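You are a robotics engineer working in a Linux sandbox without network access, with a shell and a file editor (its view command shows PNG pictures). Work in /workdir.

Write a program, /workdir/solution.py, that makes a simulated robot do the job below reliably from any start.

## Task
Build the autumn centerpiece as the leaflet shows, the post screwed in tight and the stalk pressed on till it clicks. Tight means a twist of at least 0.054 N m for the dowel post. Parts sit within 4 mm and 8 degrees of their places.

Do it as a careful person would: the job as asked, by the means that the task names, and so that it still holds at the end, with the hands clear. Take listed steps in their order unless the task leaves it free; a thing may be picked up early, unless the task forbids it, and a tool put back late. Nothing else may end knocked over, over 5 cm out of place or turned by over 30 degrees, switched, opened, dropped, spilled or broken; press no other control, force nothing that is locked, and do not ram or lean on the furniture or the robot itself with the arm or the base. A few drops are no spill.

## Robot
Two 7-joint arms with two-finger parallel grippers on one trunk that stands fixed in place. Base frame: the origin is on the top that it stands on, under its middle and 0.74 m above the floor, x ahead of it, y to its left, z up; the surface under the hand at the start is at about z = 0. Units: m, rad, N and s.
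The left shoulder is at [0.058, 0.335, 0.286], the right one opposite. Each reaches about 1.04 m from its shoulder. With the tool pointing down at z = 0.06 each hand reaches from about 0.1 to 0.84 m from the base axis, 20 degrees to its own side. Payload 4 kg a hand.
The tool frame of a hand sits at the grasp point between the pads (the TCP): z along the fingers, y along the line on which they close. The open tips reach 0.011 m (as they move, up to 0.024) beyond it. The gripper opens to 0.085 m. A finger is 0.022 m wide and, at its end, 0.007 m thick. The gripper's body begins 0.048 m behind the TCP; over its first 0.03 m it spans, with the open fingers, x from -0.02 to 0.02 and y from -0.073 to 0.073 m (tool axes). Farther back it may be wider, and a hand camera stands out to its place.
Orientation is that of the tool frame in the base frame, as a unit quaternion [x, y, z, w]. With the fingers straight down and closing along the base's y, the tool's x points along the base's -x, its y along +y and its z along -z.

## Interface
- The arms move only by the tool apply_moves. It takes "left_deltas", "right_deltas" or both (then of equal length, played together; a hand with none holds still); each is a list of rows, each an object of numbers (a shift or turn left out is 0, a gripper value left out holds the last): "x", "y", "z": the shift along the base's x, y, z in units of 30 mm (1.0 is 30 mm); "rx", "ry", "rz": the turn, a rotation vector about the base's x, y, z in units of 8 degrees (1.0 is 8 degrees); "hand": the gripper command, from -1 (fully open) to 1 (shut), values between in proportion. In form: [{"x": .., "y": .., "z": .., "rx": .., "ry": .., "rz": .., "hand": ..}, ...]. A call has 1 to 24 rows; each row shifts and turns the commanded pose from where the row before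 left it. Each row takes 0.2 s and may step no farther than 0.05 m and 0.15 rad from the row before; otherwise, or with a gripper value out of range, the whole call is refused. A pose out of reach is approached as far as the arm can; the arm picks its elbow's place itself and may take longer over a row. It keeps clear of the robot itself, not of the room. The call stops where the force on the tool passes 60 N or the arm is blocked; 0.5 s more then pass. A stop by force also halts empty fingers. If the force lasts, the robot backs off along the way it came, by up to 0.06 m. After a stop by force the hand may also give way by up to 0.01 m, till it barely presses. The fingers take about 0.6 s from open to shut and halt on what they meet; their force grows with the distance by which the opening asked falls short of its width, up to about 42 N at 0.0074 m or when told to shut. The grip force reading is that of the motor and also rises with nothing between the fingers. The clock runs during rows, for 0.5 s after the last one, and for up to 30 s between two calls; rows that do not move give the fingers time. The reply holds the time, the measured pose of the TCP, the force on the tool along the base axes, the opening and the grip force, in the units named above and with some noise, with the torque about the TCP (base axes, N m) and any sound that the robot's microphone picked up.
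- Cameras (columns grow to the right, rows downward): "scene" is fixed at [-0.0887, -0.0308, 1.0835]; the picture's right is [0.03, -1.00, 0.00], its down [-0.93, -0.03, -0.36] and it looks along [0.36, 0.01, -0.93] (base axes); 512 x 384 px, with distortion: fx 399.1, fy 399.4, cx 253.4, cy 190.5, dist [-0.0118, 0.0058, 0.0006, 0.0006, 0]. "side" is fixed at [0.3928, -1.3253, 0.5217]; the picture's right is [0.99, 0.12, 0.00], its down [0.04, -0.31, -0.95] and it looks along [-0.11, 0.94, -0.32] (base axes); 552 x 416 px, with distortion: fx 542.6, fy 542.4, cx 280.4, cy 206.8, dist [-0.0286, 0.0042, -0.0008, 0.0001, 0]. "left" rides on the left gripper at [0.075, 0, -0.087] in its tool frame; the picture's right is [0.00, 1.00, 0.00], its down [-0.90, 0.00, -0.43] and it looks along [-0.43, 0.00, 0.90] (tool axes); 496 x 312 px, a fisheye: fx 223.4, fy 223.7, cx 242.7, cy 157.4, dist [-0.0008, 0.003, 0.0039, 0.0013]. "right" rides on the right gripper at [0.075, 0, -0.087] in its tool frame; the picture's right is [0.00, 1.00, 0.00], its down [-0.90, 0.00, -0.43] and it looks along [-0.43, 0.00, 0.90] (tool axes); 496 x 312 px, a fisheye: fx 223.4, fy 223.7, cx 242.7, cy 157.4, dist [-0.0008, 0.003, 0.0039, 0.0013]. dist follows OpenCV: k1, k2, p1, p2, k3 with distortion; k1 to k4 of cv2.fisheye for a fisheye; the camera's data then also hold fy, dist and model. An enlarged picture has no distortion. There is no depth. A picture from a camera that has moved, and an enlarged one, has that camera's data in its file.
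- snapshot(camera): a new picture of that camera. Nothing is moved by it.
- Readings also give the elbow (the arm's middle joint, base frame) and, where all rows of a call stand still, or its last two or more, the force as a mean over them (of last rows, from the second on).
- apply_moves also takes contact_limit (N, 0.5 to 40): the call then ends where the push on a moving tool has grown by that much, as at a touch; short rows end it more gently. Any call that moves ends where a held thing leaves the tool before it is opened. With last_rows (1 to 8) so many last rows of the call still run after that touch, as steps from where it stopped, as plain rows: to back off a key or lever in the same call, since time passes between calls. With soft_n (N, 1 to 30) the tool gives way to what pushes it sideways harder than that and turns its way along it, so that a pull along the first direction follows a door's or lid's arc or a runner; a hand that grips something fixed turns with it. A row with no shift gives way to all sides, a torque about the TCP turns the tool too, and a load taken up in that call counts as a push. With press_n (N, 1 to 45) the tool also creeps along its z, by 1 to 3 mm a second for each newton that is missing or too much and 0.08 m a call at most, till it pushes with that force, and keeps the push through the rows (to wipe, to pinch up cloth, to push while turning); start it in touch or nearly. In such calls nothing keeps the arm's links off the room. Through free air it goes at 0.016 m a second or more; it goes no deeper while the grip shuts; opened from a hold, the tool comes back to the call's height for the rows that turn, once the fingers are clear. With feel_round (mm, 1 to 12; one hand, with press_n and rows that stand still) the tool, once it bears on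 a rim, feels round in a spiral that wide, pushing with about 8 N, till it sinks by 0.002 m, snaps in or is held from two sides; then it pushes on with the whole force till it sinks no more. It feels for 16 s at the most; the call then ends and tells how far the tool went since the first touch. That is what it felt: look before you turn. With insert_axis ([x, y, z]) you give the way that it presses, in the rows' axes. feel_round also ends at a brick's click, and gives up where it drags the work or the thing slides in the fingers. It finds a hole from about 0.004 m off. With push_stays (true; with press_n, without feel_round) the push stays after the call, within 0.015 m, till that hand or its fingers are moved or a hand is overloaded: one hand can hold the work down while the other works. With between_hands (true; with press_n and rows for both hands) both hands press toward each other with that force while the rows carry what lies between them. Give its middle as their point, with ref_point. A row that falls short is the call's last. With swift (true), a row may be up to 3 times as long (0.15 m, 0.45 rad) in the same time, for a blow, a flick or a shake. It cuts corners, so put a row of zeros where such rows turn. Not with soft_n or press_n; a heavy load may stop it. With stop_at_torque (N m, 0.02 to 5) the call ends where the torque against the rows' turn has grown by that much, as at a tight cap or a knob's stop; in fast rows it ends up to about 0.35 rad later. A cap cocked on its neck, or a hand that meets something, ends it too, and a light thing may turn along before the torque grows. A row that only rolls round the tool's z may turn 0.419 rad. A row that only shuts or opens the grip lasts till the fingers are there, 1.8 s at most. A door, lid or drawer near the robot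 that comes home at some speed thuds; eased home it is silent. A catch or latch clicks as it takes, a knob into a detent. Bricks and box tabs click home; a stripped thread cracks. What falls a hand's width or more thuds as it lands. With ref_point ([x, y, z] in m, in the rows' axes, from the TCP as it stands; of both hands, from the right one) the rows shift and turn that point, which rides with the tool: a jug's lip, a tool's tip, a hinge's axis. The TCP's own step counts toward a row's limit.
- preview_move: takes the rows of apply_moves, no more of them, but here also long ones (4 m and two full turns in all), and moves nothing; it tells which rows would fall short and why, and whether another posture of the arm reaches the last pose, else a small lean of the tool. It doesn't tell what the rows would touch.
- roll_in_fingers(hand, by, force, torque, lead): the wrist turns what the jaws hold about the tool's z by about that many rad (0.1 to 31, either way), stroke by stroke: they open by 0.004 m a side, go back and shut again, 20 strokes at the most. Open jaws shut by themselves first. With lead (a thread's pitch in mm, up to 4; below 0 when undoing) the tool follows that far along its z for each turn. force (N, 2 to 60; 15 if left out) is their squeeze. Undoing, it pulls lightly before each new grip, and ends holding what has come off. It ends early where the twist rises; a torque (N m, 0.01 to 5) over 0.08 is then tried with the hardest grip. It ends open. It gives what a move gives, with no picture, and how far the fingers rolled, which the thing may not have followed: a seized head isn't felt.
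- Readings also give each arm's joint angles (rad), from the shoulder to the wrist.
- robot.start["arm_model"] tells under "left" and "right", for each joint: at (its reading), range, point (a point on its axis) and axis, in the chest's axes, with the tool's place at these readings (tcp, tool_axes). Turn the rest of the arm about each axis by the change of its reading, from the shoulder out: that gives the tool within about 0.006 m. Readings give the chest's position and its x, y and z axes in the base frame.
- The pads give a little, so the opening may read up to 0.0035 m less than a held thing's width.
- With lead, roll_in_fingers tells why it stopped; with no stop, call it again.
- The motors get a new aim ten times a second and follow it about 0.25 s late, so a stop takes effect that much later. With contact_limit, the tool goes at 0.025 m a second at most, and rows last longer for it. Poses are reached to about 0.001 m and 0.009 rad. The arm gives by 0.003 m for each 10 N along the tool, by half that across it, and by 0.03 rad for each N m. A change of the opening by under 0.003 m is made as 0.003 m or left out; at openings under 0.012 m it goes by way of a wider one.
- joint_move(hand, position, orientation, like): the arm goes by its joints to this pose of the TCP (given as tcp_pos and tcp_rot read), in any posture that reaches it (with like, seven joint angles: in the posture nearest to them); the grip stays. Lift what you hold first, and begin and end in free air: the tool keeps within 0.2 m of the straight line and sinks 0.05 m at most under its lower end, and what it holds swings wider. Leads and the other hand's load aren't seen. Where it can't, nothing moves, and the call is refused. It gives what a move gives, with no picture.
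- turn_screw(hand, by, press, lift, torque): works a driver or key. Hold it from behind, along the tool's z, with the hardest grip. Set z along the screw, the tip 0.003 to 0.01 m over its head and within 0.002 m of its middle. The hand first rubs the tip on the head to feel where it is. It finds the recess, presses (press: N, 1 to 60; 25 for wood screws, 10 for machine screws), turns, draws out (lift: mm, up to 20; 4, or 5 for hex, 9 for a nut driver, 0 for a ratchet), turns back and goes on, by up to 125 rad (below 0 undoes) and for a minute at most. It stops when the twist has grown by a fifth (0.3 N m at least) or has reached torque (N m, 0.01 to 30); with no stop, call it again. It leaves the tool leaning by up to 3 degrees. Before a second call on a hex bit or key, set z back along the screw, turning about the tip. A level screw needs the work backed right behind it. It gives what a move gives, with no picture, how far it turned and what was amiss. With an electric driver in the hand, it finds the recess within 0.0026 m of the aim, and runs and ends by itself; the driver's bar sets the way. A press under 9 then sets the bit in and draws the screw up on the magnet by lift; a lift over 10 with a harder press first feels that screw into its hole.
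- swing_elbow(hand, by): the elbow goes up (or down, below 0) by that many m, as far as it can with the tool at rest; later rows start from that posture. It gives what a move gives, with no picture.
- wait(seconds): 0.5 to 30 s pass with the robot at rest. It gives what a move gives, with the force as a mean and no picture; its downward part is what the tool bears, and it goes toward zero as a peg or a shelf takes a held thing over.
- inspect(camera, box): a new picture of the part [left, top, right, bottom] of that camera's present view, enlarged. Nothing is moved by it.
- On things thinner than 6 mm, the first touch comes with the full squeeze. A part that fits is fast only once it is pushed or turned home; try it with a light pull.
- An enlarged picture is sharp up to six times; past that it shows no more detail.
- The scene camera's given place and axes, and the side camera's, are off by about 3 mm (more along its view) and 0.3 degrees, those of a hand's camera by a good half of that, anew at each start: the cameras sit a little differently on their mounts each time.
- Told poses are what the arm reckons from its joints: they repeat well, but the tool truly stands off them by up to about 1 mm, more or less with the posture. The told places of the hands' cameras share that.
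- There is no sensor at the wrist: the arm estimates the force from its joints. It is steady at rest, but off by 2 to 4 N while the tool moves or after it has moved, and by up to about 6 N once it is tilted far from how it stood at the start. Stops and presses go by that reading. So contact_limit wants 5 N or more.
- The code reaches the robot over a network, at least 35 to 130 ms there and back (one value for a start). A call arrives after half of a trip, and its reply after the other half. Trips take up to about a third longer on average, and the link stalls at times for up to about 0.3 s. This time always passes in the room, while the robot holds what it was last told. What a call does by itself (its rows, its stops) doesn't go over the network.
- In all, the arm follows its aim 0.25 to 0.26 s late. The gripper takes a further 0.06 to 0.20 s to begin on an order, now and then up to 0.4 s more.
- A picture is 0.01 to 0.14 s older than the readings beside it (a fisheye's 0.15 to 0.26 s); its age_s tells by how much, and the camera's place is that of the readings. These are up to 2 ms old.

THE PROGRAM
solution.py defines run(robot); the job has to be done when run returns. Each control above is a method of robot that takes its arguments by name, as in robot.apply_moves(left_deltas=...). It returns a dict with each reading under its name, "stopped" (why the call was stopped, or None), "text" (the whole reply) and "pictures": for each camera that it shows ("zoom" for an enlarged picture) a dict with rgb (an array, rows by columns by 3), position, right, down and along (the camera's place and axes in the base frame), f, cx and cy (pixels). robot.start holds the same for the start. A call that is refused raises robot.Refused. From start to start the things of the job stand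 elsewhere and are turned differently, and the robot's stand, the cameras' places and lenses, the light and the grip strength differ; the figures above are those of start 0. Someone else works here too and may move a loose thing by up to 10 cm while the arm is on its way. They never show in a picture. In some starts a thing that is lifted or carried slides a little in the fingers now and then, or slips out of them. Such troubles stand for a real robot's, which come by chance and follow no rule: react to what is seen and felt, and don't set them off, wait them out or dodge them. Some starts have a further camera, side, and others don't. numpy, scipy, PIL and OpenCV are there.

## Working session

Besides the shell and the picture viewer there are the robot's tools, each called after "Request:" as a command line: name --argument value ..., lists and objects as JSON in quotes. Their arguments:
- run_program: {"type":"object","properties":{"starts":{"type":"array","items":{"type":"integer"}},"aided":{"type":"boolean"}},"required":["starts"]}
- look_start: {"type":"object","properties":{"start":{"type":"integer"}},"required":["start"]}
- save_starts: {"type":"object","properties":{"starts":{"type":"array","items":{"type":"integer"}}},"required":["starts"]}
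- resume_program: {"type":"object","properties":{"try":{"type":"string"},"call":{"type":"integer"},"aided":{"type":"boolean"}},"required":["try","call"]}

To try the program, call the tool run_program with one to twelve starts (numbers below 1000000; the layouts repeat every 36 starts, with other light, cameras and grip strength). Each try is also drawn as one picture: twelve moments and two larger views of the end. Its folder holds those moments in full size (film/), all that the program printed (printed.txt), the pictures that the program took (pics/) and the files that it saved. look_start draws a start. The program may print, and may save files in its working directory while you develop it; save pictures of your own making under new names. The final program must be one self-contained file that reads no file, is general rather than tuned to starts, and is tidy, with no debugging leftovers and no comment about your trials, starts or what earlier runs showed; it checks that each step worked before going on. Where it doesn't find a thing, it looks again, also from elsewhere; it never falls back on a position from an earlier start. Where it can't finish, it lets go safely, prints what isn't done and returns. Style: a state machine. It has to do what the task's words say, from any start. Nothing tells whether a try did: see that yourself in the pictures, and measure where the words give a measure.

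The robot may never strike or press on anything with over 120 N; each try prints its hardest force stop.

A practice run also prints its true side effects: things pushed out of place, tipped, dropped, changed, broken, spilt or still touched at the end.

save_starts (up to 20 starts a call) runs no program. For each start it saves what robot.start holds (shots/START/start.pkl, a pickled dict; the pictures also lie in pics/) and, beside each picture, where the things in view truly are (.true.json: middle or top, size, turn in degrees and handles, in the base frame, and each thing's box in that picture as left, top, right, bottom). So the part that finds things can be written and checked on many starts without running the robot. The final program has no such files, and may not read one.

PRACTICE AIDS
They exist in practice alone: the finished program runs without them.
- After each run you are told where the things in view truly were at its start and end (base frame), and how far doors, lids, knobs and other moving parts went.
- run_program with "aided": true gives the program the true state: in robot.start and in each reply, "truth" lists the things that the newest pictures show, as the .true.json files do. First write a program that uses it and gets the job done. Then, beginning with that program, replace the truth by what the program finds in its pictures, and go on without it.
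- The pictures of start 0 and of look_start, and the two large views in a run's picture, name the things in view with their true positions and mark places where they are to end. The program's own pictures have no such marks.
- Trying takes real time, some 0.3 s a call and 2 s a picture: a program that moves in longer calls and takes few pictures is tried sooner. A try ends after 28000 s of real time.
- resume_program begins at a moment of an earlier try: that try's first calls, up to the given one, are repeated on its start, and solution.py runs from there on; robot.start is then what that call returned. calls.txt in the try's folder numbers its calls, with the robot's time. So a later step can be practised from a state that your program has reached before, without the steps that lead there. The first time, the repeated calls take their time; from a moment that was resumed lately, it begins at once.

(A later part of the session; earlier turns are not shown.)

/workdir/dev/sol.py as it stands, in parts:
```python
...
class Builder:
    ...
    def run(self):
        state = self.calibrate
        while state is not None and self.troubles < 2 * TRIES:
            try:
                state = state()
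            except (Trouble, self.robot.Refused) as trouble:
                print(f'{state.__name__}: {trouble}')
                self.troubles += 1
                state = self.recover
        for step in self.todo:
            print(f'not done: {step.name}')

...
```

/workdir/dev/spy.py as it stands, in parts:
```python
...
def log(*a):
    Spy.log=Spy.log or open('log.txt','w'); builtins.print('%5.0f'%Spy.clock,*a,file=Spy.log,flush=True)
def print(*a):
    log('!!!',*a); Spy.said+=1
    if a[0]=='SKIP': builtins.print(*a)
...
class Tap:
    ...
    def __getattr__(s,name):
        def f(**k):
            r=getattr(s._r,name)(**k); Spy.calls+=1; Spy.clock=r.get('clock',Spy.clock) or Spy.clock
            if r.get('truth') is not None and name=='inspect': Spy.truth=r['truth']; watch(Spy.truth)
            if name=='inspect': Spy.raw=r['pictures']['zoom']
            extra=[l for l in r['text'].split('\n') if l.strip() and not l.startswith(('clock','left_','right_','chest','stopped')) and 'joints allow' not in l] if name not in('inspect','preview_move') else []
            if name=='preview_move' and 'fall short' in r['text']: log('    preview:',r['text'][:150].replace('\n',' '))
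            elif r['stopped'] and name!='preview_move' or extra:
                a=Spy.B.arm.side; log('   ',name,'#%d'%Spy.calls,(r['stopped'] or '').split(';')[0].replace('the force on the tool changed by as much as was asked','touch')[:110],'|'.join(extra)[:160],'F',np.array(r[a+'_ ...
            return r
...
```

Request:
run_program --starts '[0,1,2,3,4,5,6,7,8,9,10,11]' --aided true

```text
start 0: the program ran to its end; ended at 704 s after 477 calls; force stops 0; side effects: cp cone1 is still touched; picture: runs/018_start0/film.png
truly, at the start (base frame, m): centerpiece plank middle [0.257, -0.006, 0.016], turned 28.0 degrees; large wooden leaf middle [0.345, 0.241, 0.021], turned -90.0 degrees; orange wooden pumpkin middle [0.107, 0.228, 0.021], turned 102.0 degrees; small wooden leaf middle [0.347, -0.271, 0.021], turned -90.0 degrees; lilac wooden pumpkin middle [0.107, -0.205, 0.018], turned -77.0 degrees; cream wooden pumpkin middle [0.505, 0.321, 0.017], turned -126.0 degrees; candle holder middle [0.252, 0.28, 0.025], turned -90.0 degrees; dinner candle middle [0.445, 0.352, 0.063], turned -90.0 degrees; pegged pine cone middle [0.39, 0.341, 0.044], turned 11.0 degrees; candle holder middle [0.33, -0.48, 0.017], turned -176.0 degrees; dinner candle middle [0.445, -0.38, 0.063], turned -90.0 degrees; pegged pine cone middle [0.472, -0.302, 0.044], turned 93.0 degrees; red silk dahlia middle [0.255, 0.352, 0.04], turned -90.0 degrees; yellow silk dahlia middle [0.237, -0.344, 0.04], turned 77.0 degrees; pink silk dahlia middle [0.098, -0.474, 0.031], turned 90.0 degrees; dowel post middle [0.445, 0.28, 0.078], turned -90.0 degrees
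truly, at the end (base frame, m): centerpiece plank middle [0.257, -0.006, 0.016], turned 28.0 degrees; large wooden leaf middle [0.251, 0.008, 0.033], turned -152.0 degrees; orange wooden pumpkin middle [0.249, 0.008, 0.057], turned 172.0 degrees; small wooden leaf middle [0.249, 0.007, 0.08], turned 24.0 degrees; lilac wooden pumpkin middle [0.25, 0.008, 0.1], turned -111.0 degrees; cream wooden pumpkin middle [0.25, 0.008, 0.132], turned -102.0 degrees; candle holder middle [0.252, 0.28, 0.025], turned -90.0 degrees; dinner candle middle [0.445, 0.352, 0.063], turned -90.0 degrees; pegged pine cone middle [0.264, 0.088, 0.104], turned 90.0 degrees; candle holder middle [0.33, -0.48, 0.017], turned -176.0 degrees; dinner candle middle [0.445, -0.38, 0.063], turned -90.0 degrees; pegged pine cone middle [0.178, -0.011, 0.048], turned 174.0 degrees; red silk dahlia middle [0.255, 0.352, 0.04], turned -90.0 degrees; yellow silk dahlia middle [0.237, -0.344, 0.04], turned 77.0 degrees; pink silk dahlia middle [0.098, -0.474, 0.031], turned 90.0 degrees; dowel post middle [0.25, 0.008, 0.09], turned -104.0 degrees

start 1: the program ran to its end; ended at 858 s after 558 calls; force stops 0; side effects: cp pink is still touched; picture: runs/018_start1/film.png
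truly, at the start (base frame, m): centerpiece plank middle [0.35, -0.132, 0.016], turned 67.0 degrees; large wooden leaf middle [0.345, 0.141, 0.021], turned -90.0 degrees; orange wooden pumpkin middle [0.079, 0.075, 0.021], turned 15.0 degrees; small wooden leaf middle [0.347, -0.371, 0.021], turned -90.0 degrees; lilac wooden pumpkin middle [0.249, -0.384, 0.027], turned -126.0 degrees; cream wooden pumpkin middle [0.421, 0.076, 0.023], turned 103.0 degrees; candle holder middle [0.165, 0.065, 0.016], turned -168.0 degrees; dinner candle middle [0.445, 0.252, 0.063], turned -90.0 degrees; pegged pine cone middle [0.347, 0.252, 0.044], turned -90.0 degrees; candle holder middle [0.362, -0.529, 0.025], turned 125.0 degrees; dinner candle middle [0.445, -0.48, 0.063], turned -90.0 degrees; pegged pine cone middle [0.425, -0.347, 0.044], turned 110.0 degrees; red silk dahlia middle [0.255, 0.252, 0.04], turned -90.0 degrees; yellow silk dahlia middle [0.106, -0.47, 0.031], turned 157.0 degrees; pink silk dahlia middle [0.249, -0.524, 0.04], turned -66.0 degrees; dowel post middle [0.445, 0.18, 0.078], turned -90.0 degrees
truly, at the end (base frame, m): centerpiece plank middle [0.35, -0.132, 0.016], turned 67.0 degrees; large wooden leaf middle [0.336, -0.125, 0.033], turned -113.0 degrees; orange wooden pumpkin middle [0.336, -0.126, 0.057], turned 63.0 degrees; small wooden leaf middle [0.336, -0.125, 0.08], turned -113.0 degrees; lilac wooden pumpkin middle [0.335, -0.126, 0.1], turned 8.0 degrees; cream wooden pumpkin middle [0.335, -0.127, 0.132], turned 35.0 degrees; candle holder middle [0.4, -0.014, 0.037], turned -123.0 degrees; dinner candle middle [0.445, 0.252, 0.063], turned -90.0 degrees; pegged pine cone middle [0.349, -0.053, 0.048], turned 83.0 degrees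; candle holder middle [0.3, -0.25, 0.037], turned 154.0 degrees; dinner candle middle [0.445, -0.48, 0.063], turned -90.0 degrees; pegged pine cone middle [0.292, -0.186, 0.048], turned -176.0 degrees; red silk dahlia middle [0.37, -0.172, 0.062], turned 123.0 degrees; yellow silk dahlia middle [0.392, -0.15, 0.046], turned -156.0 degrees; pink silk dahlia middle [0.375, -0.068, 0.087], turned -12.0 degrees; dowel post middle [0.336, -0.126, 0.09], turned -142.0 degrees

start 2: the program did not end by itself; ended at 28 s after 28 calls; force stops 0; side effects: none; picture: runs/018_start2/film.png
truly, at the start (base frame, m): centerpiece plank middle [0.282, 0.016, 0.016], turned -98.0 degrees; large wooden leaf middle [0.345, 0.291, 0.021], turned -90.0 degrees; orange wooden pumpkin middle [0.243, 0.243, 0.03], turned 86.0 degrees; small wooden leaf middle [0.347, -0.221, 0.021], turned -90.0 degrees; lilac wooden pumpkin middle [0.093, -0.167, 0.018], turned -104.0 degrees; cream wooden pumpkin middle [0.392, 0.38, 0.023], turned -17.0 degrees; candle holder middle [0.252, 0.33, 0.025], turned -90.0 degrees; dinner candle middle [0.445, 0.402, 0.063], turned -90.0 degrees; pegged pine cone middle [0.318, 0.408, 0.044], turned -19.0 degrees; candle holder middle [0.518, -0.37, 0.017], turned 91.0 degrees; dinner candle middle [0.445, -0.33, 0.063], turned -90.0 degrees; pegged pine cone middle [0.412, -0.264, 0.044], turned -155.0 degrees; red silk dahlia middle [0.141, 0.207, 0.031], turned 148.0 degrees; yellow silk dahlia middle [0.146, -0.387, 0.031], turned 158.0 degrees; pink silk dahlia middle [0.178, -0.281, 0.031], turned -82.0 degrees; dowel post middle [0.445, 0.33, 0.078], turned -90.0 degrees
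truly, at the end (base frame, m): centerpiece plank middle [0.282, 0.016, 0.016], turned -98.0 degrees; large wooden leaf middle [0.345, 0.291, 0.021], turned -90.0 degrees; orange wooden pumpkin middle [0.243, 0.243, 0.03], turned 86.0 degrees; small wooden leaf middle [0.347, -0.221, 0.021], turned -90.0 degrees; lilac wooden pumpkin middle [0.093, -0.167, 0.018], turned -104.0 degrees; cream wooden pumpkin middle [0.392, 0.38, 0.023], turned -17.0 degrees; candle holder middle [0.252, 0.33, 0.025], turned -90.0 degrees; dinner candle middle [0.445, 0.402, 0.063], turned -90.0 degrees; pegged pine cone middle [0.318, 0.408, 0.044], turned -19.0 degrees; candle holder middle [0.518, -0.37, 0.017], turned 91.0 degrees; dinner candle middle [0.445, -0.33, 0.063], turned -90.0 degrees; pegged pine cone middle [0.412, -0.264, 0.044], turned -155.0 degrees; red silk dahlia middle [0.141, 0.207, 0.031], turned 148.0 degrees; yellow silk dahlia middle [0.146, -0.387, 0.031], turned 158.0 degrees; pink silk dahlia middle [0.178, -0.281, 0.031], turned -82.0 degrees; dowel post middle [0.445, 0.33, 0.078], turned -90.0 degrees

start 3: the program ran to its end; ended at 955 s after 590 calls; force stops 7, the hardest at 108 N; side effects: cp pink is still touched; cp stalk is still touched; cp post does not stay where it was left; cp cream does not stay where it was left; cp leaf2 does not stay where it was left; cp orange does not stay where it was left; picture: runs/018_start3/film.png
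truly, at the start (base frame, m): centerpiece plank middle [0.305, -0.094, 0.016], turned 4.0 degrees; large wooden leaf middle [0.345, 0.191, 0.021], turned -90.0 degrees; orange wooden pumpkin middle [0.258, 0.16, 0.03], turned -90.0 degrees; small wooden leaf middle [0.347, -0.321, 0.021], turned -90.0 degrees; lilac wooden pumpkin middle [0.227, -0.298, 0.027], turned 27.0 degrees; cream wooden pumpkin middle [0.377, 0.076, 0.014], turned -75.0 degrees; candle holder middle [0.086, 0.132, 0.016], turned -153.0 degrees; dinner candle middle [0.445, 0.302, 0.063], turned -90.0 degrees; pegged pine cone middle [0.381, 0.305, 0.044], turned -27.0 degrees; candle holder middle [0.396, -0.465, 0.025], turned -16.0 degrees; dinner candle middle [0.445, -0.43, 0.063], turned -90.0 degrees; pegged pine cone middle [0.435, -0.299, 0.044], turned -12.0 degrees; red silk dahlia middle [0.255, 0.302, 0.04], turned -90.0 degrees; yellow silk dahlia middle [0.113, -0.424, 0.031], turned -71.0 degrees; pink silk dahlia middle [0.241, -0.486, 0.04], turned 100.0 degrees; dowel post middle [0.445, 0.23, 0.078], turned -90.0 degrees
truly, at the end (base frame, m): centerpiece plank middle [0.339, -0.006, 0.028], turned -26.0 degrees; large wooden leaf middle [0.345, 0.006, 0.048], turned 154.0 degrees; orange wooden pumpkin middle [0.342, 0.004, 0.071], turned -158.0 degrees; small wooden leaf middle [0.339, 0.003, 0.094], turned -39.0 degrees; lilac wooden pumpkin middle [0.338, 0.0, 0.114], turned -91.0 degrees; cream wooden pumpkin middle [0.335, -0.003, 0.145], turned 88.0 degrees; candle holder middle [0.084, 0.132, 0.016], turned -153.0 degrees; dinner candle middle [0.449, 0.308, 0.063], turned -95.0 degrees; pegged pine cone middle [0.386, 0.317, 0.044], turned -33.0 degrees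; candle holder middle [0.396, -0.465, 0.025], turned -16.0 degrees; dinner candle middle [0.445, -0.43, 0.063], turned -90.0 degrees; pegged pine cone middle [0.435, -0.299, 0.044], turned -12.0 degrees; red silk dahlia middle [0.321, 0.191, 0.039], turned 100.0 degrees; yellow silk dahlia middle [0.315, -0.051, 0.053], turned -104.0 degrees; pink silk dahlia middle [0.409, -0.053, 0.103], turned 70.0 degrees; dowel post middle [0.339, 0.002, 0.103], turned -144.0 degrees
SKIP stalk at post
SKIP cone at cone left
SKIP cone at cone right
SKIP holder at holder left
SKIP holder at holder right
SKIP red dahlia at dahlia left

start 4: the program ran to its end; ended at 1569 s after 1088 calls; force stops 0; side effects: none; picture: runs/018_start4/film.png
truly, at the start (base frame, m): centerpiece plank middle [0.226, -0.03, 0.016], turned -94.0 degrees; large wooden leaf middle [0.295, 0.241, 0.021], turned -90.0 degrees; orange wooden pumpkin middle [0.126, 0.196, 0.021], turned -119.0 degrees; small wooden leaf middle [0.297, -0.271, 0.021], turned -90.0 degrees; lilac wooden pumpkin middle [0.053, -0.218, 0.018], turned -72.0 degrees; cream wooden pumpkin middle [0.434, 0.228, 0.023], turned 116.0 degrees; candle holder middle [0.031, 0.168, 0.016], turned -89.0 degrees; dinner candle middle [0.395, 0.352, 0.063], turned -90.0 degrees; pegged pine cone middle [0.282, 0.384, 0.044], turned -91.0 degrees; candle holder middle [0.241, -0.272, 0.025], turned 96.0 degrees; dinner candle middle [0.395, -0.38, 0.063], turned -90.0 degrees; pegged pine cone middle [0.404, -0.317, 0.044], turned 62.0 degrees; red silk dahlia middle [0.209, 0.329, 0.04], turned -42.0 degrees; yellow silk dahlia middle [0.062, -0.478, 0.031], turned -49.0 degrees; pink silk dahlia middle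 [0.199, -0.432, 0.04], turned 4.0 degrees; dowel post middle [0.395, 0.28, 0.078], turned -90.0 degrees
truly, at the end (base frame, m): centerpiece plank middle [0.226, -0.03, 0.016], turned -94.0 degrees; large wooden leaf middle [0.241, -0.03, 0.033], turned -94.0 degrees; orange wooden pumpkin middle [0.241, -0.031, 0.057], turned 156.0 degrees; small wooden leaf middle [0.241, -0.03, 0.08], turned -94.0 degrees; lilac wooden pumpkin middle [0.241, -0.031, 0.1], turned -76.0 degrees; cream wooden pumpkin middle [0.434, 0.228, 0.023], turned 117.0 degrees; candle holder middle [0.235, 0.097, 0.037], turned -2.0 degrees; dinner candle middle [0.479, 0.3, 0.054], turned 120.0 degrees; pegged pine cone middle [0.26, 0.032, 0.052], turned -49.0 degrees; candle holder middle [0.217, -0.157, 0.037], turned 121.0 degrees; dinner candle middle [0.395, -0.38, 0.063], turned -90.0 degrees; pegged pine cone middle [0.253, -0.104, 0.048], turned 51.0 degrees; red silk dahlia middle [0.184, 0.047, 0.052], turned 22.0 degrees; yellow silk dahlia middle [0.179, -0.027, 0.046], turned -158.0 degrees; pink silk dahlia middle [0.374, -0.064, 0.013], turned 162.0 degrees; dowel post middle [0.241, -0.031, 0.09], turned -138.0 degrees
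SKIP cream pumpkin at post
SKIP stalk at post
SKIP pink dahlia at dahlia right
SKIP candle at holder left
SKIP candle at holder right

start 5: the program ran to its end; ended at 1378 s after 990 calls; force stops 1, the hardest at 60 N; side effects: none; picture: runs/018_start5/film.png
truly, at the start (base frame, m): centerpiece plank middle [0.275, -0.075, 0.016], turned -90.0 degrees; large wooden leaf middle [0.345, 0.191, 0.021], turned -90.0 degrees; orange wooden pumpkin middle [0.119, 0.135, 0.021], turned 85.0 degrees; small wooden leaf middle [0.347, -0.321, 0.021], turned -90.0 degrees; lilac wooden pumpkin middle [0.149, -0.262, 0.018], turned 141.0 degrees; cream wooden pumpkin middle [0.431, 0.183, 0.023], turned 85.0 degrees; candle holder middle [0.247, 0.108, 0.02], turned 174.0 degrees; dinner candle middle [0.445, 0.302, 0.063], turned -90.0 degrees; pegged pine cone middle [0.347, 0.302, 0.044], turned -90.0 degrees; candle holder middle [0.521, -0.401, 0.017], turned -88.0 degrees; dinner candle middle [0.445, -0.43, 0.063], turned -90.0 degrees; pegged pine cone middle [0.26, -0.279, 0.044], turned -19.0 degrees; red silk dahlia middle [0.255, 0.302, 0.04], turned -90.0 degrees; yellow silk dahlia middle [0.18, -0.37, 0.031], turned -112.0 degrees; pink silk dahlia middle [0.134, -0.465, 0.031], turned -16.0 degrees; dowel post middle [0.445, 0.23, 0.078], turned -90.0 degrees
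truly, at the end (base frame, m): centerpiece plank middle [0.291, -0.068, 0.016], turned -88.0 degrees; large wooden leaf middle [0.306, -0.066, 0.033], turned -86.0 degrees; orange wooden pumpkin middle [0.306, -0.067, 0.057], turned 104.0 degrees; small wooden leaf middle [0.307, -0.067, 0.08], turned -105.0 degrees; lilac wooden pumpkin middle [0.307, -0.067, 0.1], turned -177.0 degrees; cream wooden pumpkin middle [0.307, -0.067, 0.132], turned 30.0 degrees; candle holder middle [0.246, 0.106, 0.017], turned -178.0 degrees; dinner candle middle [0.134, 0.155, 0.054], turned 103.0 degrees; pegged pine cone middle [0.32, 0.005, 0.048], turned 57.0 degrees; candle holder middle [0.286, 0.06, 0.037], turned 160.0 degrees; dinner candle middle [0.445, -0.43, 0.063], turned -90.0 degrees; pegged pine cone middle [0.322, -0.145, 0.052], turned -178.0 degrees; red silk dahlia middle [0.322, 0.185, 0.039], turned 89.0 degrees; yellow silk dahlia middle [0.18, -0.37, 0.031], turned -112.0 degrees; pink silk dahlia middle [0.134, -0.465, 0.031], turned -16.0 degrees; dowel post middle [0.306, -0.068, 0.09], turned -118.0 degrees
SKIP stalk at post
SKIP holder at holder right
SKIP yellow dahlia at dahlia middle
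SKIP red dahlia at dahlia left
SKIP pink dahlia at dahlia right
SKIP candle at holder left
SKIP candle at holder right

start 6: the program crashed; ended at 1129 s after 744 calls; force stops 0; side effects: cp candle2 is still touched; picture: runs/018_start6/film.png
truly, at the start (base frame, m): centerpiece plank middle [0.309, -0.019, 0.016], turned 44.0 degrees; large wooden leaf middle [0.345, 0.241, 0.021], turned -90.0 degrees; orange wooden pumpkin middle [0.258, 0.21, 0.03], turned -90.0 degrees; small wooden leaf middle [0.347, -0.271, 0.021], turned -90.0 degrees; lilac wooden pumpkin middle [0.139, -0.261, 0.018], turned 161.0 degrees; cream wooden pumpkin middle [0.41, 0.22, 0.023], turned 15.0 degrees; candle holder middle [0.108, 0.172, 0.016], turned -8.0 degrees; dinner candle middle [0.445, 0.352, 0.063], turned -90.0 degrees; pegged pine cone middle [0.518, 0.376, 0.035], turned -1.0 degrees; candle holder middle [0.384, -0.371, 0.025], turned -100.0 degrees; dinner candle middle [0.445, -0.38, 0.063], turned -90.0 degrees; pegged pine cone middle [0.473, -0.287, 0.044], turned -130.0 degrees; red silk dahlia middle [0.255, 0.352, 0.04], turned -90.0 degrees; yellow silk dahlia middle [0.211, -0.351, 0.04], turned 18.0 degrees; pink silk dahlia middle [0.061, -0.459, 0.031], turned 136.0 degrees; dowel post middle [0.445, 0.28, 0.078], turned -90.0 degrees
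truly, at the end (base frame, m): centerpiece plank middle [0.309, -0.018, 0.016], turned 44.0 degrees; large wooden leaf middle [0.299, -0.007, 0.033], turned -136.0 degrees; orange wooden pumpkin middle [0.299, -0.007, 0.057], turned -84.0 degrees; small wooden leaf middle [0.299, -0.007, 0.08], turned -137.0 degrees; lilac wooden pumpkin middle [0.299, -0.008, 0.1], turned 159.0 degrees; cream wooden pumpkin middle [0.41, 0.22, 0.023], turned 15.0 degrees; candle holder middle [0.108, 0.172, 0.016], turned -8.0 degrees; dinner candle middle [0.445, 0.352, 0.063], turned -90.0 degrees; pegged pine cone middle [0.344, 0.062, 0.049], turned 133.0 degrees; candle holder middle [0.384, -0.371, 0.025], turned -100.0 degrees; dinner candle middle [0.163, -0.083, 0.147], turned -54.0 degrees; pegged pine cone middle [0.244, -0.045, 0.052], turned 110.0 degrees; red silk dahlia middle [0.311, 0.195, 0.04], turned -81.0 degrees; yellow silk dahlia middle [0.341, -0.053, 0.046], turned -20.0 degrees; pink silk dahlia middle [0.41, -0.173, 0.013], turned 134.0 degrees; dowel post middle [0.299, -0.008, 0.09], turned -118.0 degrees
SKIP cream pumpkin at post
SKIP holder at holder left
SKIP holder at holder right
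SKIP red dahlia at dahlia left
SKIP pink dahlia at dahlia right
Traceback (most recent call last):
  File "solution.py", line 2015, in run
    try: Spy.B.run()
         ~~~~~~~~~^^
  File "solution.py", line 1484, in run
    state = state()
  File "solution.py", line 1985, in f
    try: r=old(s,*a)
           ~~~^^^^^^
  File "solution.py", line 1636, in carry
    self.see_guide(4)
    ~~~~~~~~~~~~~~^^^
  File "solution.py", line 1985, in f
    try: r=old(s,*a)
           ~~~^^^^^^
  File "solution.py", line 1887, in see_guide
    guide = min(guides, key=lambda part: np.linalg.norm(part.middle - mouth))
ValueError: min() iterable argument is empty

start 7: the program ran to its end; ended at 488 s after 326 calls; force stops 0; side effects: none; picture: runs/018_start7/film.png
truly, at the start (base frame, m): centerpiece plank middle [0.295, 0.125, 0.016], turned -154.0 degrees; large wooden leaf middle [0.345, 0.391, 0.021], turned -90.0 degrees; orange wooden pumpkin middle [0.258, 0.36, 0.03], turned -90.0 degrees; small wooden leaf middle [0.347, -0.121, 0.021], turned -90.0 degrees; lilac wooden pumpkin middle [0.105, -0.093, 0.018], turned -44.0 degrees; cream wooden pumpkin middle [0.45, 0.306, 0.017], turned 27.0 degrees; candle holder middle [0.171, 0.371, 0.016], turned -170.0 degrees; dinner candle middle [0.445, 0.502, 0.063], turned -90.0 degrees; pegged pine cone middle [0.347, 0.502, 0.044], turned -90.0 degrees; candle holder middle [0.377, -0.28, 0.025], turned -17.0 degrees; dinner candle middle [0.445, -0.23, 0.063], turned -90.0 degrees; pegged pine cone middle [0.424, -0.101, 0.044], turned -25.0 degrees; red silk dahlia middle [0.26, 0.452, 0.04], turned -21.0 degrees; yellow silk dahlia middle [0.112, -0.239, 0.031], turned 16.0 degrees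; pink silk dahlia middle [0.211, -0.322, 0.031], turned 100.0 degrees; dowel post middle [0.445, 0.43, 0.078], turned -90.0 degrees
truly, at the end (base frame, m): centerpiece plank middle [0.295, 0.125, 0.016], turned -154.0 degrees; large wooden leaf middle [0.345, 0.391, 0.021], turned -90.0 degrees; orange wooden pumpkin middle [0.258, 0.36, 0.03], turned -90.0 degrees; small wooden leaf middle [0.347, -0.121, 0.021], turned -90.0 degrees; lilac wooden pumpkin middle [0.105, -0.093, 0.018], turned -44.0 degrees; cream wooden pumpkin middle [0.45, 0.306, 0.017], turned 27.0 degrees; candle holder middle [0.171, 0.371, 0.016], turned -170.0 degrees; dinner candle middle [0.445, 0.502, 0.063], turned -90.0 degrees; pegged pine cone middle [0.347, 0.502, 0.044], turned -90.0 degrees; candle holder middle [0.377, -0.28, 0.025], turned -17.0 degrees; dinner candle middle [0.445, -0.23, 0.063], turned -90.0 degrees; pegged pine cone middle [0.424, -0.101, 0.044], turned -25.0 degrees; red silk dahlia middle [0.26, 0.452, 0.04], turned -21.0 degrees; yellow silk dahlia middle [0.112, -0.239, 0.031], turned 16.0 degrees; pink silk dahlia middle [0.211, -0.322, 0.031], turned 100.0 degrees; dowel post middle [0.249, 0.06, 0.036], turned -50.0 degrees

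start 8: the program crashed; ended at 996 s after 664 calls; force stops 0; side effects: cp candle1 is still touched; picture: runs/018_start8/film.png
truly, at the start (base frame, m): centerpiece plank middle [0.3, -0.07, 0.016], turned -77.0 degrees; large wooden leaf middle [0.295, 0.191, 0.021], turned -90.0 degrees; orange wooden pumpkin middle [0.208, 0.16, 0.03], turned -90.0 degrees; small wooden leaf middle [0.297, -0.321, 0.021], turned -90.0 degrees; lilac wooden pumpkin middle [0.166, -0.304, 0.027], turned -94.0 degrees; cream wooden pumpkin middle [0.42, 0.174, 0.023], turned -156.0 degrees; candle holder middle [0.202, 0.23, 0.025], turned -90.0 degrees; dinner candle middle [0.395, 0.302, 0.063], turned -90.0 degrees; pegged pine cone middle [0.326, 0.285, 0.044], turned -10.0 degrees; candle holder middle [0.295, -0.458, 0.025], turned -90.0 degrees; dinner candle middle [0.395, -0.43, 0.063], turned -90.0 degrees; pegged pine cone middle [0.443, -0.495, 0.035], turned 124.0 degrees; red silk dahlia middle [0.042, 0.132, 0.031], turned -113.0 degrees; yellow silk dahlia middle [0.137, -0.44, 0.031], turned 124.0 degrees; pink silk dahlia middle [0.202, -0.455, 0.04], turned -90.0 degrees; dowel post middle [0.395, 0.23, 0.078], turned -90.0 degrees
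truly, at the end (base frame, m): centerpiece plank middle [0.3, -0.07, 0.016], turned -77.0 degrees; large wooden leaf middle [0.314, -0.066, 0.033], turned -76.0 degrees; orange wooden pumpkin middle [0.315, -0.067, 0.057], turned 103.0 degrees; small wooden leaf middle [0.315, -0.066, 0.08], turned -75.0 degrees; lilac wooden pumpkin middle [0.315, -0.067, 0.1], turned -4.0 degrees; cream wooden pumpkin middle [0.315, -0.066, 0.132], turned 138.0 degrees; candle holder middle [0.202, 0.23, 0.025], turned -90.0 degrees; dinner candle middle [0.288, 0.101, 0.126], turned -107.0 degrees; pegged pine cone middle [0.326, 0.285, 0.044], turned -10.0 degrees; candle holder middle [0.295, -0.458, 0.025], turned -90.0 degrees; dinner candle middle [0.395, -0.43, 0.063], turned -90.0 degrees; pegged pine cone middle [0.443, -0.495, 0.035], turned 124.0 degrees; red silk dahlia middle [0.247, -0.02, 0.046], turned -137.0 degrees; yellow silk dahlia middle [0.255, -0.08, 0.046], turned -54.0 degrees; pink silk dahlia middle [0.276, -0.152, 0.052], turned 34.0 degrees; dowel post middle [0.315, -0.066, 0.09], turned -114.0 degrees
SKIP stalk at post
SKIP cone at cone left
SKIP cone at cone right
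SKIP holder at holder left
SKIP holder at holder right
Traceback (most recent call last):
  File "solution.py", line 2015, in run
    try: Spy.B.run()
         ~~~~~~~~~^^
  File "solution.py", line 1484, in run
    state = state()
  File "solution.py", line 1985, in f
    try: r=old(s,*a)
           ~~~^^^^^^
  File "solution.py", line 1636, in carry
    self.see_guide(4)
    ~~~~~~~~~~~~~~^^^
  File "solution.py", line 1985, in f
    try: r=old(s,*a)
           ~~~^^^^^^
  File "solution.py", line 1887, in see_guide
    guide = min(guides, key=lambda part: np.linalg.norm(part.middle - mouth))
ValueError: min() iterable argument is empty

start 9: the program ran to its end; ended at 885 s after 627 calls; force stops 0; side effects: none; picture: runs/018_start9/film.png
truly, at the start (base frame, m): centerpiece plank middle [0.319, -0.185, 0.016], turned 95.0 degrees; large wooden leaf middle [0.345, 0.091, 0.021], turned -90.0 degrees; orange wooden pumpkin middle [0.2, 0.025, 0.026], turned -106.0 degrees; small wooden leaf middle [0.347, -0.421, 0.021], turned -90.0 degrees; lilac wooden pumpkin middle [0.136, -0.417, 0.018], turned 138.0 degrees; cream wooden pumpkin middle [0.415, 0.06, 0.023], turned -91.0 degrees; candle holder middle [0.252, 0.13, 0.025], turned -90.0 degrees; dinner candle middle [0.445, 0.202, 0.063], turned -90.0 degrees; pegged pine cone middle [0.342, 0.231, 0.044], turned -64.0 degrees; candle holder middle [0.36, -0.533, 0.025], turned 100.0 degrees; dinner candle middle [0.445, -0.53, 0.063], turned -90.0 degrees; pegged pine cone middle [0.461, -0.469, 0.044], turned -22.0 degrees; red silk dahlia middle [0.255, 0.202, 0.04], turned -90.0 degrees; yellow silk dahlia middle [0.063, -0.541, 0.031], turned 156.0 degrees; pink silk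 dahlia middle [0.158, -0.544, 0.031], turned -116.0 degrees; dowel post middle [0.445, 0.13, 0.078], turned -90.0 degrees
truly, at the end (base frame, m): centerpiece plank middle [0.319, -0.185, 0.016], turned 95.0 degrees; large wooden leaf middle [0.304, -0.185, 0.033], turned -87.0 degrees; orange wooden pumpkin middle [0.305, -0.186, 0.057], turned -78.0 degrees; small wooden leaf middle [0.304, -0.186, 0.08], turned -81.0 degrees; lilac wooden pumpkin middle [0.304, -0.186, 0.1], turned -84.0 degrees; cream wooden pumpkin middle [0.304, -0.186, 0.132], turned -147.0 degrees; candle holder middle [0.308, -0.058, 0.037], turned -116.0 degrees; dinner candle middle [0.445, 0.202, 0.063], turned -90.0 degrees; pegged pine cone middle [0.281, -0.116, 0.048], turned 105.0 degrees; candle holder middle [0.33, -0.313, 0.037], turned 173.0 degrees; dinner candle middle [0.445, -0.53, 0.063], turned -90.0 degrees; pegged pine cone middle [0.293, -0.26, 0.048], turned 155.0 degrees; red silk dahlia middle [0.302, 0.078, 0.025], turned -149.0 degrees; yellow silk dahlia middle [0.365, -0.18, 0.046], turned -124.0 degrees; pink silk dahlia middle [0.158, -0.544, 0.031], turned -116.0 degrees; dowel post middle [0.304, -0.186, 0.09], turned -130.0 degrees
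SKIP red dahlia at dahlia left
SKIP pink dahlia at dahlia right
SKIP candle at holder left
SKIP candle at holder right

start 10: the program ran to its end; ended at 906 s after 585 calls; force stops 0; side effects: cp cone1 is still touched; picture: runs/018_start10/film.png
truly, at the start (base frame, m): centerpiece plank middle [0.243, -0.075, 0.016], turned 128.0 degrees; large wooden leaf middle [0.345, 0.191, 0.021], turned -90.0 degrees; orange wooden pumpkin middle [0.226, 0.148, 0.03], turned -145.0 degrees; small wooden leaf middle [0.347, -0.321, 0.021], turned -90.0 degrees; lilac wooden pumpkin middle [0.214, -0.296, 0.027], turned 112.0 degrees; cream wooden pumpkin middle [0.466, 0.169, 0.023], turned -171.0 degrees; candle holder middle [0.115, 0.2, 0.016], turned 133.0 degrees; dinner candle middle [0.445, 0.302, 0.063], turned -90.0 degrees; pegged pine cone middle [0.347, 0.302, 0.044], turned -90.0 degrees; candle holder middle [0.287, -0.334, 0.025], turned -140.0 degrees; dinner candle middle [0.445, -0.43, 0.063], turned -90.0 degrees; pegged pine cone middle [0.479, -0.498, 0.035], turned 42.0 degrees; red silk dahlia middle [0.255, 0.302, 0.04], turned -90.0 degrees; yellow silk dahlia middle [0.153, -0.528, 0.031], turned 91.0 degrees; pink silk dahlia middle [0.125, -0.4, 0.031], turned 172.0 degrees; dowel post middle [0.445, 0.23, 0.078], turned -90.0 degrees
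truly, at the end (base frame, m): centerpiece plank middle [0.243, -0.075, 0.016], turned 128.0 degrees; large wooden leaf middle [0.232, -0.085, 0.033], turned 128.0 degrees; orange wooden pumpkin middle [0.231, -0.084, 0.057], turned -147.0 degrees; small wooden leaf middle [0.231, -0.084, 0.08], turned -52.0 degrees; lilac wooden pumpkin middle [0.231, -0.085, 0.1], turned -113.0 degrees; cream wooden pumpkin middle [0.231, -0.085, 0.132], turned 159.0 degrees; candle holder middle [0.115, 0.2, 0.016], turned 133.0 degrees; dinner candle middle [0.445, 0.302, 0.063], turned -90.0 degrees; pegged pine cone middle [0.169, -0.083, 0.111], turned -139.0 degrees; candle holder middle [0.287, -0.334, 0.025], turned -140.0 degrees; dinner candle middle [0.445, -0.43, 0.063], turned -90.0 degrees; pegged pine cone middle [0.253, -0.145, 0.052], turned 41.0 degrees; red silk dahlia middle [0.255, 0.302, 0.04], turned -90.0 degrees; yellow silk dahlia middle [0.153, -0.528, 0.031], turned 91.0 degrees; pink silk dahlia middle [0.125, -0.4, 0.031], turned 172.0 degrees; dowel post middle [0.231, -0.085, 0.09], turned -155.0 degrees
SKIP stalk at post

start 11: the program ran to its end; ended at 618 s after 413 calls; force stops 0; side effects: cp cone1 is still touched; picture: runs/018_start11/film.png
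truly, at the start (base frame, m): centerpiece plank middle [0.268, -0.001, 0.016], turned -36.0 degrees; large wooden leaf middle [0.345, 0.291, 0.021], turned -90.0 degrees; orange wooden pumpkin middle [0.25, 0.324, 0.03], turned -98.0 degrees; small wooden leaf middle [0.347, -0.221, 0.021], turned -90.0 degrees; lilac wooden pumpkin middle [0.055, -0.207, 0.018], turned 149.0 degrees; cream wooden pumpkin middle [0.419, 0.282, 0.023], turned -134.0 degrees; candle holder middle [0.251, 0.431, 0.025], turned -70.0 degrees; dinner candle middle [0.445, 0.402, 0.063], turned -90.0 degrees; pegged pine cone middle [0.317, 0.421, 0.044], turned -104.0 degrees; candle holder middle [0.438, -0.423, 0.017], turned 0.0 degrees; dinner candle middle [0.445, -0.33, 0.063], turned -90.0 degrees; pegged pine cone middle [0.499, -0.356, 0.035], turned -96.0 degrees; red silk dahlia middle [0.146, 0.253, 0.031], turned 141.0 degrees; yellow silk dahlia middle [0.252, -0.28, 0.04], turned -90.0 degrees; pink silk dahlia middle [0.212, -0.353, 0.04], turned 174.0 degrees; dowel post middle [0.445, 0.33, 0.078], turned -90.0 degrees
truly, at the end (base frame, m): centerpiece plank middle [0.268, -0.001, 0.016], turned -36.0 degrees; large wooden leaf middle [0.278, 0.011, 0.033], turned 144.0 degrees; orange wooden pumpkin middle [0.278, 0.012, 0.057], turned -80.0 degrees; small wooden leaf middle [0.277, 0.011, 0.08], turned -37.0 degrees; lilac wooden pumpkin middle [0.277, 0.011, 0.1], turned -148.0 degrees; cream wooden pumpkin middle [0.278, 0.011, 0.132], turned -170.0 degrees; candle holder middle [0.251, 0.431, 0.025], turned -70.0 degrees; dinner candle middle [0.445, 0.402, 0.063], turned -90.0 degrees; pegged pine cone middle [0.195, 0.046, 0.211], turned 39.0 degrees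; candle holder middle [0.438, -0.423, 0.017], turned 0.0 degrees; dinner candle middle [0.445, -0.33, 0.063], turned -90.0 degrees; pegged pine cone middle [0.499, -0.356, 0.035], turned -96.0 degrees; red silk dahlia middle [0.146, 0.253, 0.031], turned 141.0 degrees; yellow silk dahlia middle [0.252, -0.28, 0.04], turned -90.0 degrees; pink silk dahlia middle [0.212, -0.353, 0.04], turned 174.0 degrees; dowel post middle [0.277, 0.012, 0.09], turned -134.0 degrees
```

```bash
cd /workdir && cat > dev/sum.py <<'EOF'
# compact summary of the logs of a run: python3 dev/sum.py 018 [starts]
import sys,glob,re,itertools
dirs=sorted(glob.glob(f'/workdir/runs/{sys.argv[1]}_start*'),key=lambda d:int(d.split('start')[-1]))
for d in dirs:
    s=d.split('start')[-1]
    if len(sys.argv)>2 and s not in sys.argv[2].split(','): continue
    step=''; ev={}; end=''
    for l in open(d+'/log.txt'):
        t=l[6:].strip()
        if t.startswith('=='): step=t[3:].split(' #')[0].replace(' at post','').replace(' pumpkin',''); step=step.split(' at ')[-1] if ' at ' in step and not step.startswith(('candle','post')) else step.replace('at holder ','')
        elif t.startswith('!!!') and 'not done' not in t:
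            m=re.sub(r'the (large |small |orange |lilac |cream |red |yellow |pink )?(post|leaf|pumpkin|stalk|cone|holder|dahlia|candle) ','',t[4:]); m=re.sub(r'stopped in row \d+ \(\w+ hand\): ','',m); m=re.sub(r'the \w+ arm was stopped on its way','STOP',m)
            ev.setdefault(step,[]).append(m.replace('the force on the tool changed by as much as was asked','touch').split(';')[0][:44])
        elif t.startswith('~~'): ev.setdefault(step,[]).append('~'+t[9:].split(' [')[0].split(' ')[-1])
        elif t.startswith(('END','Traceback')): end=l.strip()[:40]
    print('#',s,end)
    for k,v in ev.items():
        c={}
        for m in v: c[m]=c.get(m,0)+1
        print('   ',k,'|','; '.join(m+(' x%d'%n if n>1 else '') for m,n in c.items()))
EOF
python3 dev/sum.py 018; tail -5 runs/018_start2/log.txt; tail -3 runs/018_start2/calls.txt | cut -c1-200; cat runs/018_start2/printed.txt | tail
```

```text
# 0 704 END 8 real 1268
    orange | ~pumpkin; grasp: has moved; locate: is not where it was
    cone right | insert: does not go in; insert: the plank is not where it was; carry: the plank is not where it was x3; recover: there is no place to set down x3
# 1 856 END 3 real 1504
    holder left | ~cone x20
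    holder right | ~cone x20
    dahlia middle | ~cone x20
    dahlia left | ~cone x20
    dahlia right | locate: the left arm fell short by 0.621 m; locate: the left arm fell short by 0.620 m; ~cone x22; insert: the plank is not where it was; carry: the plank is not where it was; carry: cannot be brought to its place in thi x4
26 28.1 s apply_moves
27 28.2 s inspect
28 28.3 s inspectTraceback (most recent call last):
  File "/workdir/dev/sum.py", line 8, in <module>
    for l in open(d+'/log.txt'):
             ~~~~^^^^^^^^^^^^^^
FileNotFoundError: [Errno 2] No such file or directory: '/workdir/runs/018_start2/log.txt'
tail: cannot open 'runs/018_start2/log.txt' for reading: No such file or directory
```

```bash
cd /workdir && ls -la runs/018_start2 runs/018_start2/pics | head -30; free -g; nproc; sed -i 's/^    s=d.split(.start.)\[-1\]/&\n    import os\n    if not os.path.exists(d+"\/log.txt"): print("#",s,"no log"); continue/' dev/sum.py; python3 dev/sum.py 018 3,4,5,6,7,8,9,10,11
```

```text
runs/018_start2:
total 6480
drwxr-xr-x  4 agent agent    4096 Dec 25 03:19 .
drwxr-xr-x 50 agent agent    4096 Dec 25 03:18 ..
-rw-r--r--  1 agent agent     533 Jan  1  1970 calls.txt
drwxr-xr-x  2 agent agent    4096 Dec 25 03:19 film
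-rw-r--r--  1 agent agent 1080362 Jan  1  1970 film.png
drwxr-xr-x  2 agent agent    4096 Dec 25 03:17 pics
-rw-r--r--  1 agent agent       0 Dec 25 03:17 printed.txt
-rw-r--r--  1 agent agent 5424340 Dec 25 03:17 rec.pkl
-rw-r--r--  1 agent agent  102464 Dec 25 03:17 solution.py

runs/018_start2/pics:
total 6120
drwxr-xr-x 2 agent agent   4096 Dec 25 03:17 .
drwxr-xr-x 4 agent agent   4096 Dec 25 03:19 ..
-rw-r--r-- 1 agent agent    265 Jan  1  1970 000_left.json
-rw-r--r-- 1 agent agent 250135 Jan  1  1970 000_left.png
-rw-r--r-- 1 agent agent    273 Jan  1  1970 000_right.json
-rw-r--r-- 1 agent agent 202472 Jan  1  1970 000_right.png
-rw-r--r-- 1 agent agent    275 Jan  1  1970 000_scene.json
-rw-r--r-- 1 agent agent 275547 Jan  1  1970 000_scene.png
-rw-r--r-- 1 agent agent    276 Jan  1  1970 000_side.json
-rw-r--r-- 1 agent agent 324659 Jan  1  1970 000_side.png
-rw-r--r-- 1 agent agent    190 Jan  1  1970 002_zoom.json
-rw-r--r-- 1 agent agent 342335 Jan  1  1970 002_zoom.png
-rw-r--r-- 1 agent agent    191 Jan  1  1970 004_zoom.json
-rw-r--r-- 1 agent agent 357614 Jan  1  1970 004_zoom.png
-rw-r--r-- 1 agent agent    197 Jan  1  1970 008_zoom.json
-rw-r--r-- 1 agent agent 274840 Jan  1  1970 008_zoom.png
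               total        used        free      shared  buff/cache   available
Mem:               3           0           3           0           0           3
Swap:              0           0           0
2
# 2 no log
# 3 955 END 3 real 1734
    stalk | check: the left arm fell short by 0.492 m; search: the left arm fell short by 0.490 m; search: the left arm fell short by 0.488 m; search: the left arm fell short by 0.487 m; search: the left arm fell short by 0.485 m; SKIP stalk at post
    cone left | locate: the left arm fell short by 0.483 m; locate: the left arm fell short by 0.480 m; locate: the left arm fell short by 0.479 m; locate: the left arm fell short by 0.476 m; locate: the left arm fell short by 0.473 m; SKIP cone at cone left
    cone right | locate: the left arm fell short by 0.471 m; locate: the left arm fell short by 0.468 m; locate: the left arm fell short by 0.464 m; locate: the left arm fell short by 0.459 m; locate: the left arm fell short by 0.455 m; SKIP cone at cone right
    holder left | locate: the left arm fell short by 0.443 m; locate: STOP: the arm was blocked (upper arm x4; SKIP holder at holder left
    holder right | locate: STOP: the arm was blocked (upper arm x5; SKIP holder at holder right
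    dahlia middle | locate: STOP: the arm was blocked (upper arm
    dahlia left | lower: sticks on its way down; insert: does not go in; carry: cannot be brought to its place in thi; ~plank; ~leaf x2; ~pumpkin x3; ~dahlia x2; ~post; grasp: has moved; grasp: the fingers missed the red dahlia; SKIP red dahlia at dahlia left
    dahlia right | carry: STOP: the force on the tool passed it x7; carry: cannot be brought to its place in thi
# 4 1569 END 0 real 2173
    cream | locate: is not where it was; plan: no grip on was found x4; SKIP cream pumpkin at post
    stalk | search: is nowhere to be seen x5; SKIP stalk at post
    holder left | ~cone x20
    holder right | ~cone x20
    dahlia middle | ~cone x20
    dahlia left | ~cone x62; lower: sticks on its way down; check: does not sit; grasp: the fingers missed the red dahlia; ~dahlia
    dahlia right | ~cone x44; insert: the plank is not where it was x2; carry: the plank is not where it was x3; SKIP pink dahlia at dahlia right
    candle left | ~cone x32; ~dahlia; carry: is not where it was x5; SKIP candle at holder left
    candle right | ~candle; ~cone x32; carry: is not where it was x5; SKIP candle at holder right
# 5 1378 END 0 real 2091
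    orange | carry: STOP: the held thing left the tool; ~pumpkin
    stalk | locate: is not where it was x2; search: is nowhere to be seen x3; SKIP stalk at post
    cone right | ~cone x16; lower: sticks on its way down; carry: cannot be brought to its place in thi
    holder left | ~cone x24; locate: is not where it was
    holder right | ~holder x62; ~cone x62; locate: is not where it was x3; search: is nowhere to be seen; search: STOP: the arm was blocked (upper arm; SKIP holder at holder right
    dahlia middle | locate: STOP: the arm was blocked (upper arm x5; SKIP yellow dahlia at dahlia middle
    dahlia left | ~holder x42; ~cone x42; lower: sticks on its way down x2; carry: the plank is not where it was x3; SKIP red dahlia at dahlia left
    dahlia right | locate: STOP: the arm was blocked x5; SKIP pink dahlia at dahlia right
    candle left | ~holder x22; ~cone x22; ~dahlia; carry: STOP: the arm was blocked (upper arm  x5; SKIP candle at holder left
    candle right | ~holder x16; ~candle; ~cone x16; carry: the left arm fell short by 0.009 m; ~plank x2; ~leaf x5; ~pumpkin x9; ~post x3; carry: is not where it was; carry: the left arm fell short by 0.020 m; carry: STOP: the force on the tool passed it; carry: the left arm fell short by 0.010 m; carry: the left arm fell short by 0.011 m; SKIP candle at holder right
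# 6 1129 Traceback (most recent call last):
    small leaf | carry: cannot be brought to its place in thi; ~leaf
    cream | locate: is not where it was; plan: no grip on was found x4; SKIP cream pumpkin at post
    cone left | lower: sticks on its way down
    holder left | ~cone x40; grasp: has moved x5; SKIP holder at holder left
    holder right | ~cone x40; grasp: has moved x5; SKIP holder at holder right
    dahlia middle | ~cone x20
    dahlia left | ~cone x26; lower: sticks on its way down; carry: the left arm fell short by 0.011 m x3; carry: the left arm fell short by 0.010 m; set_down: cannot be brought to its place in ; SKIP red dahlia at dahlia left
    dahlia right | ~cone x40; ~dahlia; insert: the plank is not where it was; carry: the plank is not where it was x4; SKIP pink dahlia at dahlia right
    candle left | ~cone x14; ~dahlia; ~^^; ~ x2; ~~~~^^^
# 7 488 END 16 real 706
    post | carry: STOP: the held thing left the tool; ~post; search: is nowhere to be seen x4
# 8 996 Traceback (most recent call last):
     | survey: the plank or a tray was not found x3
    cream | grasp: the fingers missed the cream pumpkin; locate: is not where it was
    stalk | check: the right arm fell short by 0.557 m; search: the right arm fell short by 0.555 m x2; search: the right arm fell short by 0.553 m; search: the right arm fell short by 0.551 m; SKIP stalk at post
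    cone left | locate: the right arm fell short by 0.550 m; locate: the right arm fell short by 0.549 m x4; SKIP cone at cone left
    cone right | locate: the right arm fell short by 0.549 m x5; SKIP cone at cone right
    holder left | locate: the right arm fell short by 0.549 m x5; SKIP holder at holder left
    holder right | locate: the right arm fell short by 0.549 m x5; SKIP holder at holder right
    dahlia left | locate: the left arm fell short by 0.075 m
    dahlia right | check: does not sit; grasp: has moved x2; plan: no grip on was found
    candle left | ~^^; ~ x2; ~~~~^^^
# 9 885 END 0 real 1494
    orange | grasp: has moved
    holder left | ~cone x20
    holder right | ~cone x20
    dahlia middle | ~cone x28; grasp: has moved
    dahlia left | ~cone x40; insert: the plank is not where it was; carry: the left arm fell short by 0.014 m; carry: the plank is not where it was x3; SKIP red dahlia at dahlia left
    dahlia right | locate: STOP: the arm was blocked (upper arm x2; locate: STOP: the arm was blocked x3; SKIP pink dahlia at dahlia right
    candle left | locate: STOP: the arm was blocked x3; locate: STOP: the arm was blocked (upper arm x2; SKIP candle at holder left
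    candle right | locate: STOP: the arm was blocked (upper arm x5; SKIP candle at holder right; finish: STOP: the arm was blocked x4; finish: STOP: the arm was blocked (upper arm x4
# 10 906 END 8 real 1475
    stalk | locate: is not where it was x3; search: is nowhere to be seen x2; SKIP stalk at post
    cone left | insert: does not go in; carry: cannot be brought to its place in thi; ~cone
    cone right | insert: the plank is not where it was; carry: there is no place to set down x4; recover: there is no place to set down x3
# 11 618 END 9 real 1051
    stalk | carry: cannot be brought to its place in thi
    cone left | insert: does not go in; insert: the plank is not where it was; carry: there is no place to set down x3; recover: there is no place to set down x3
```

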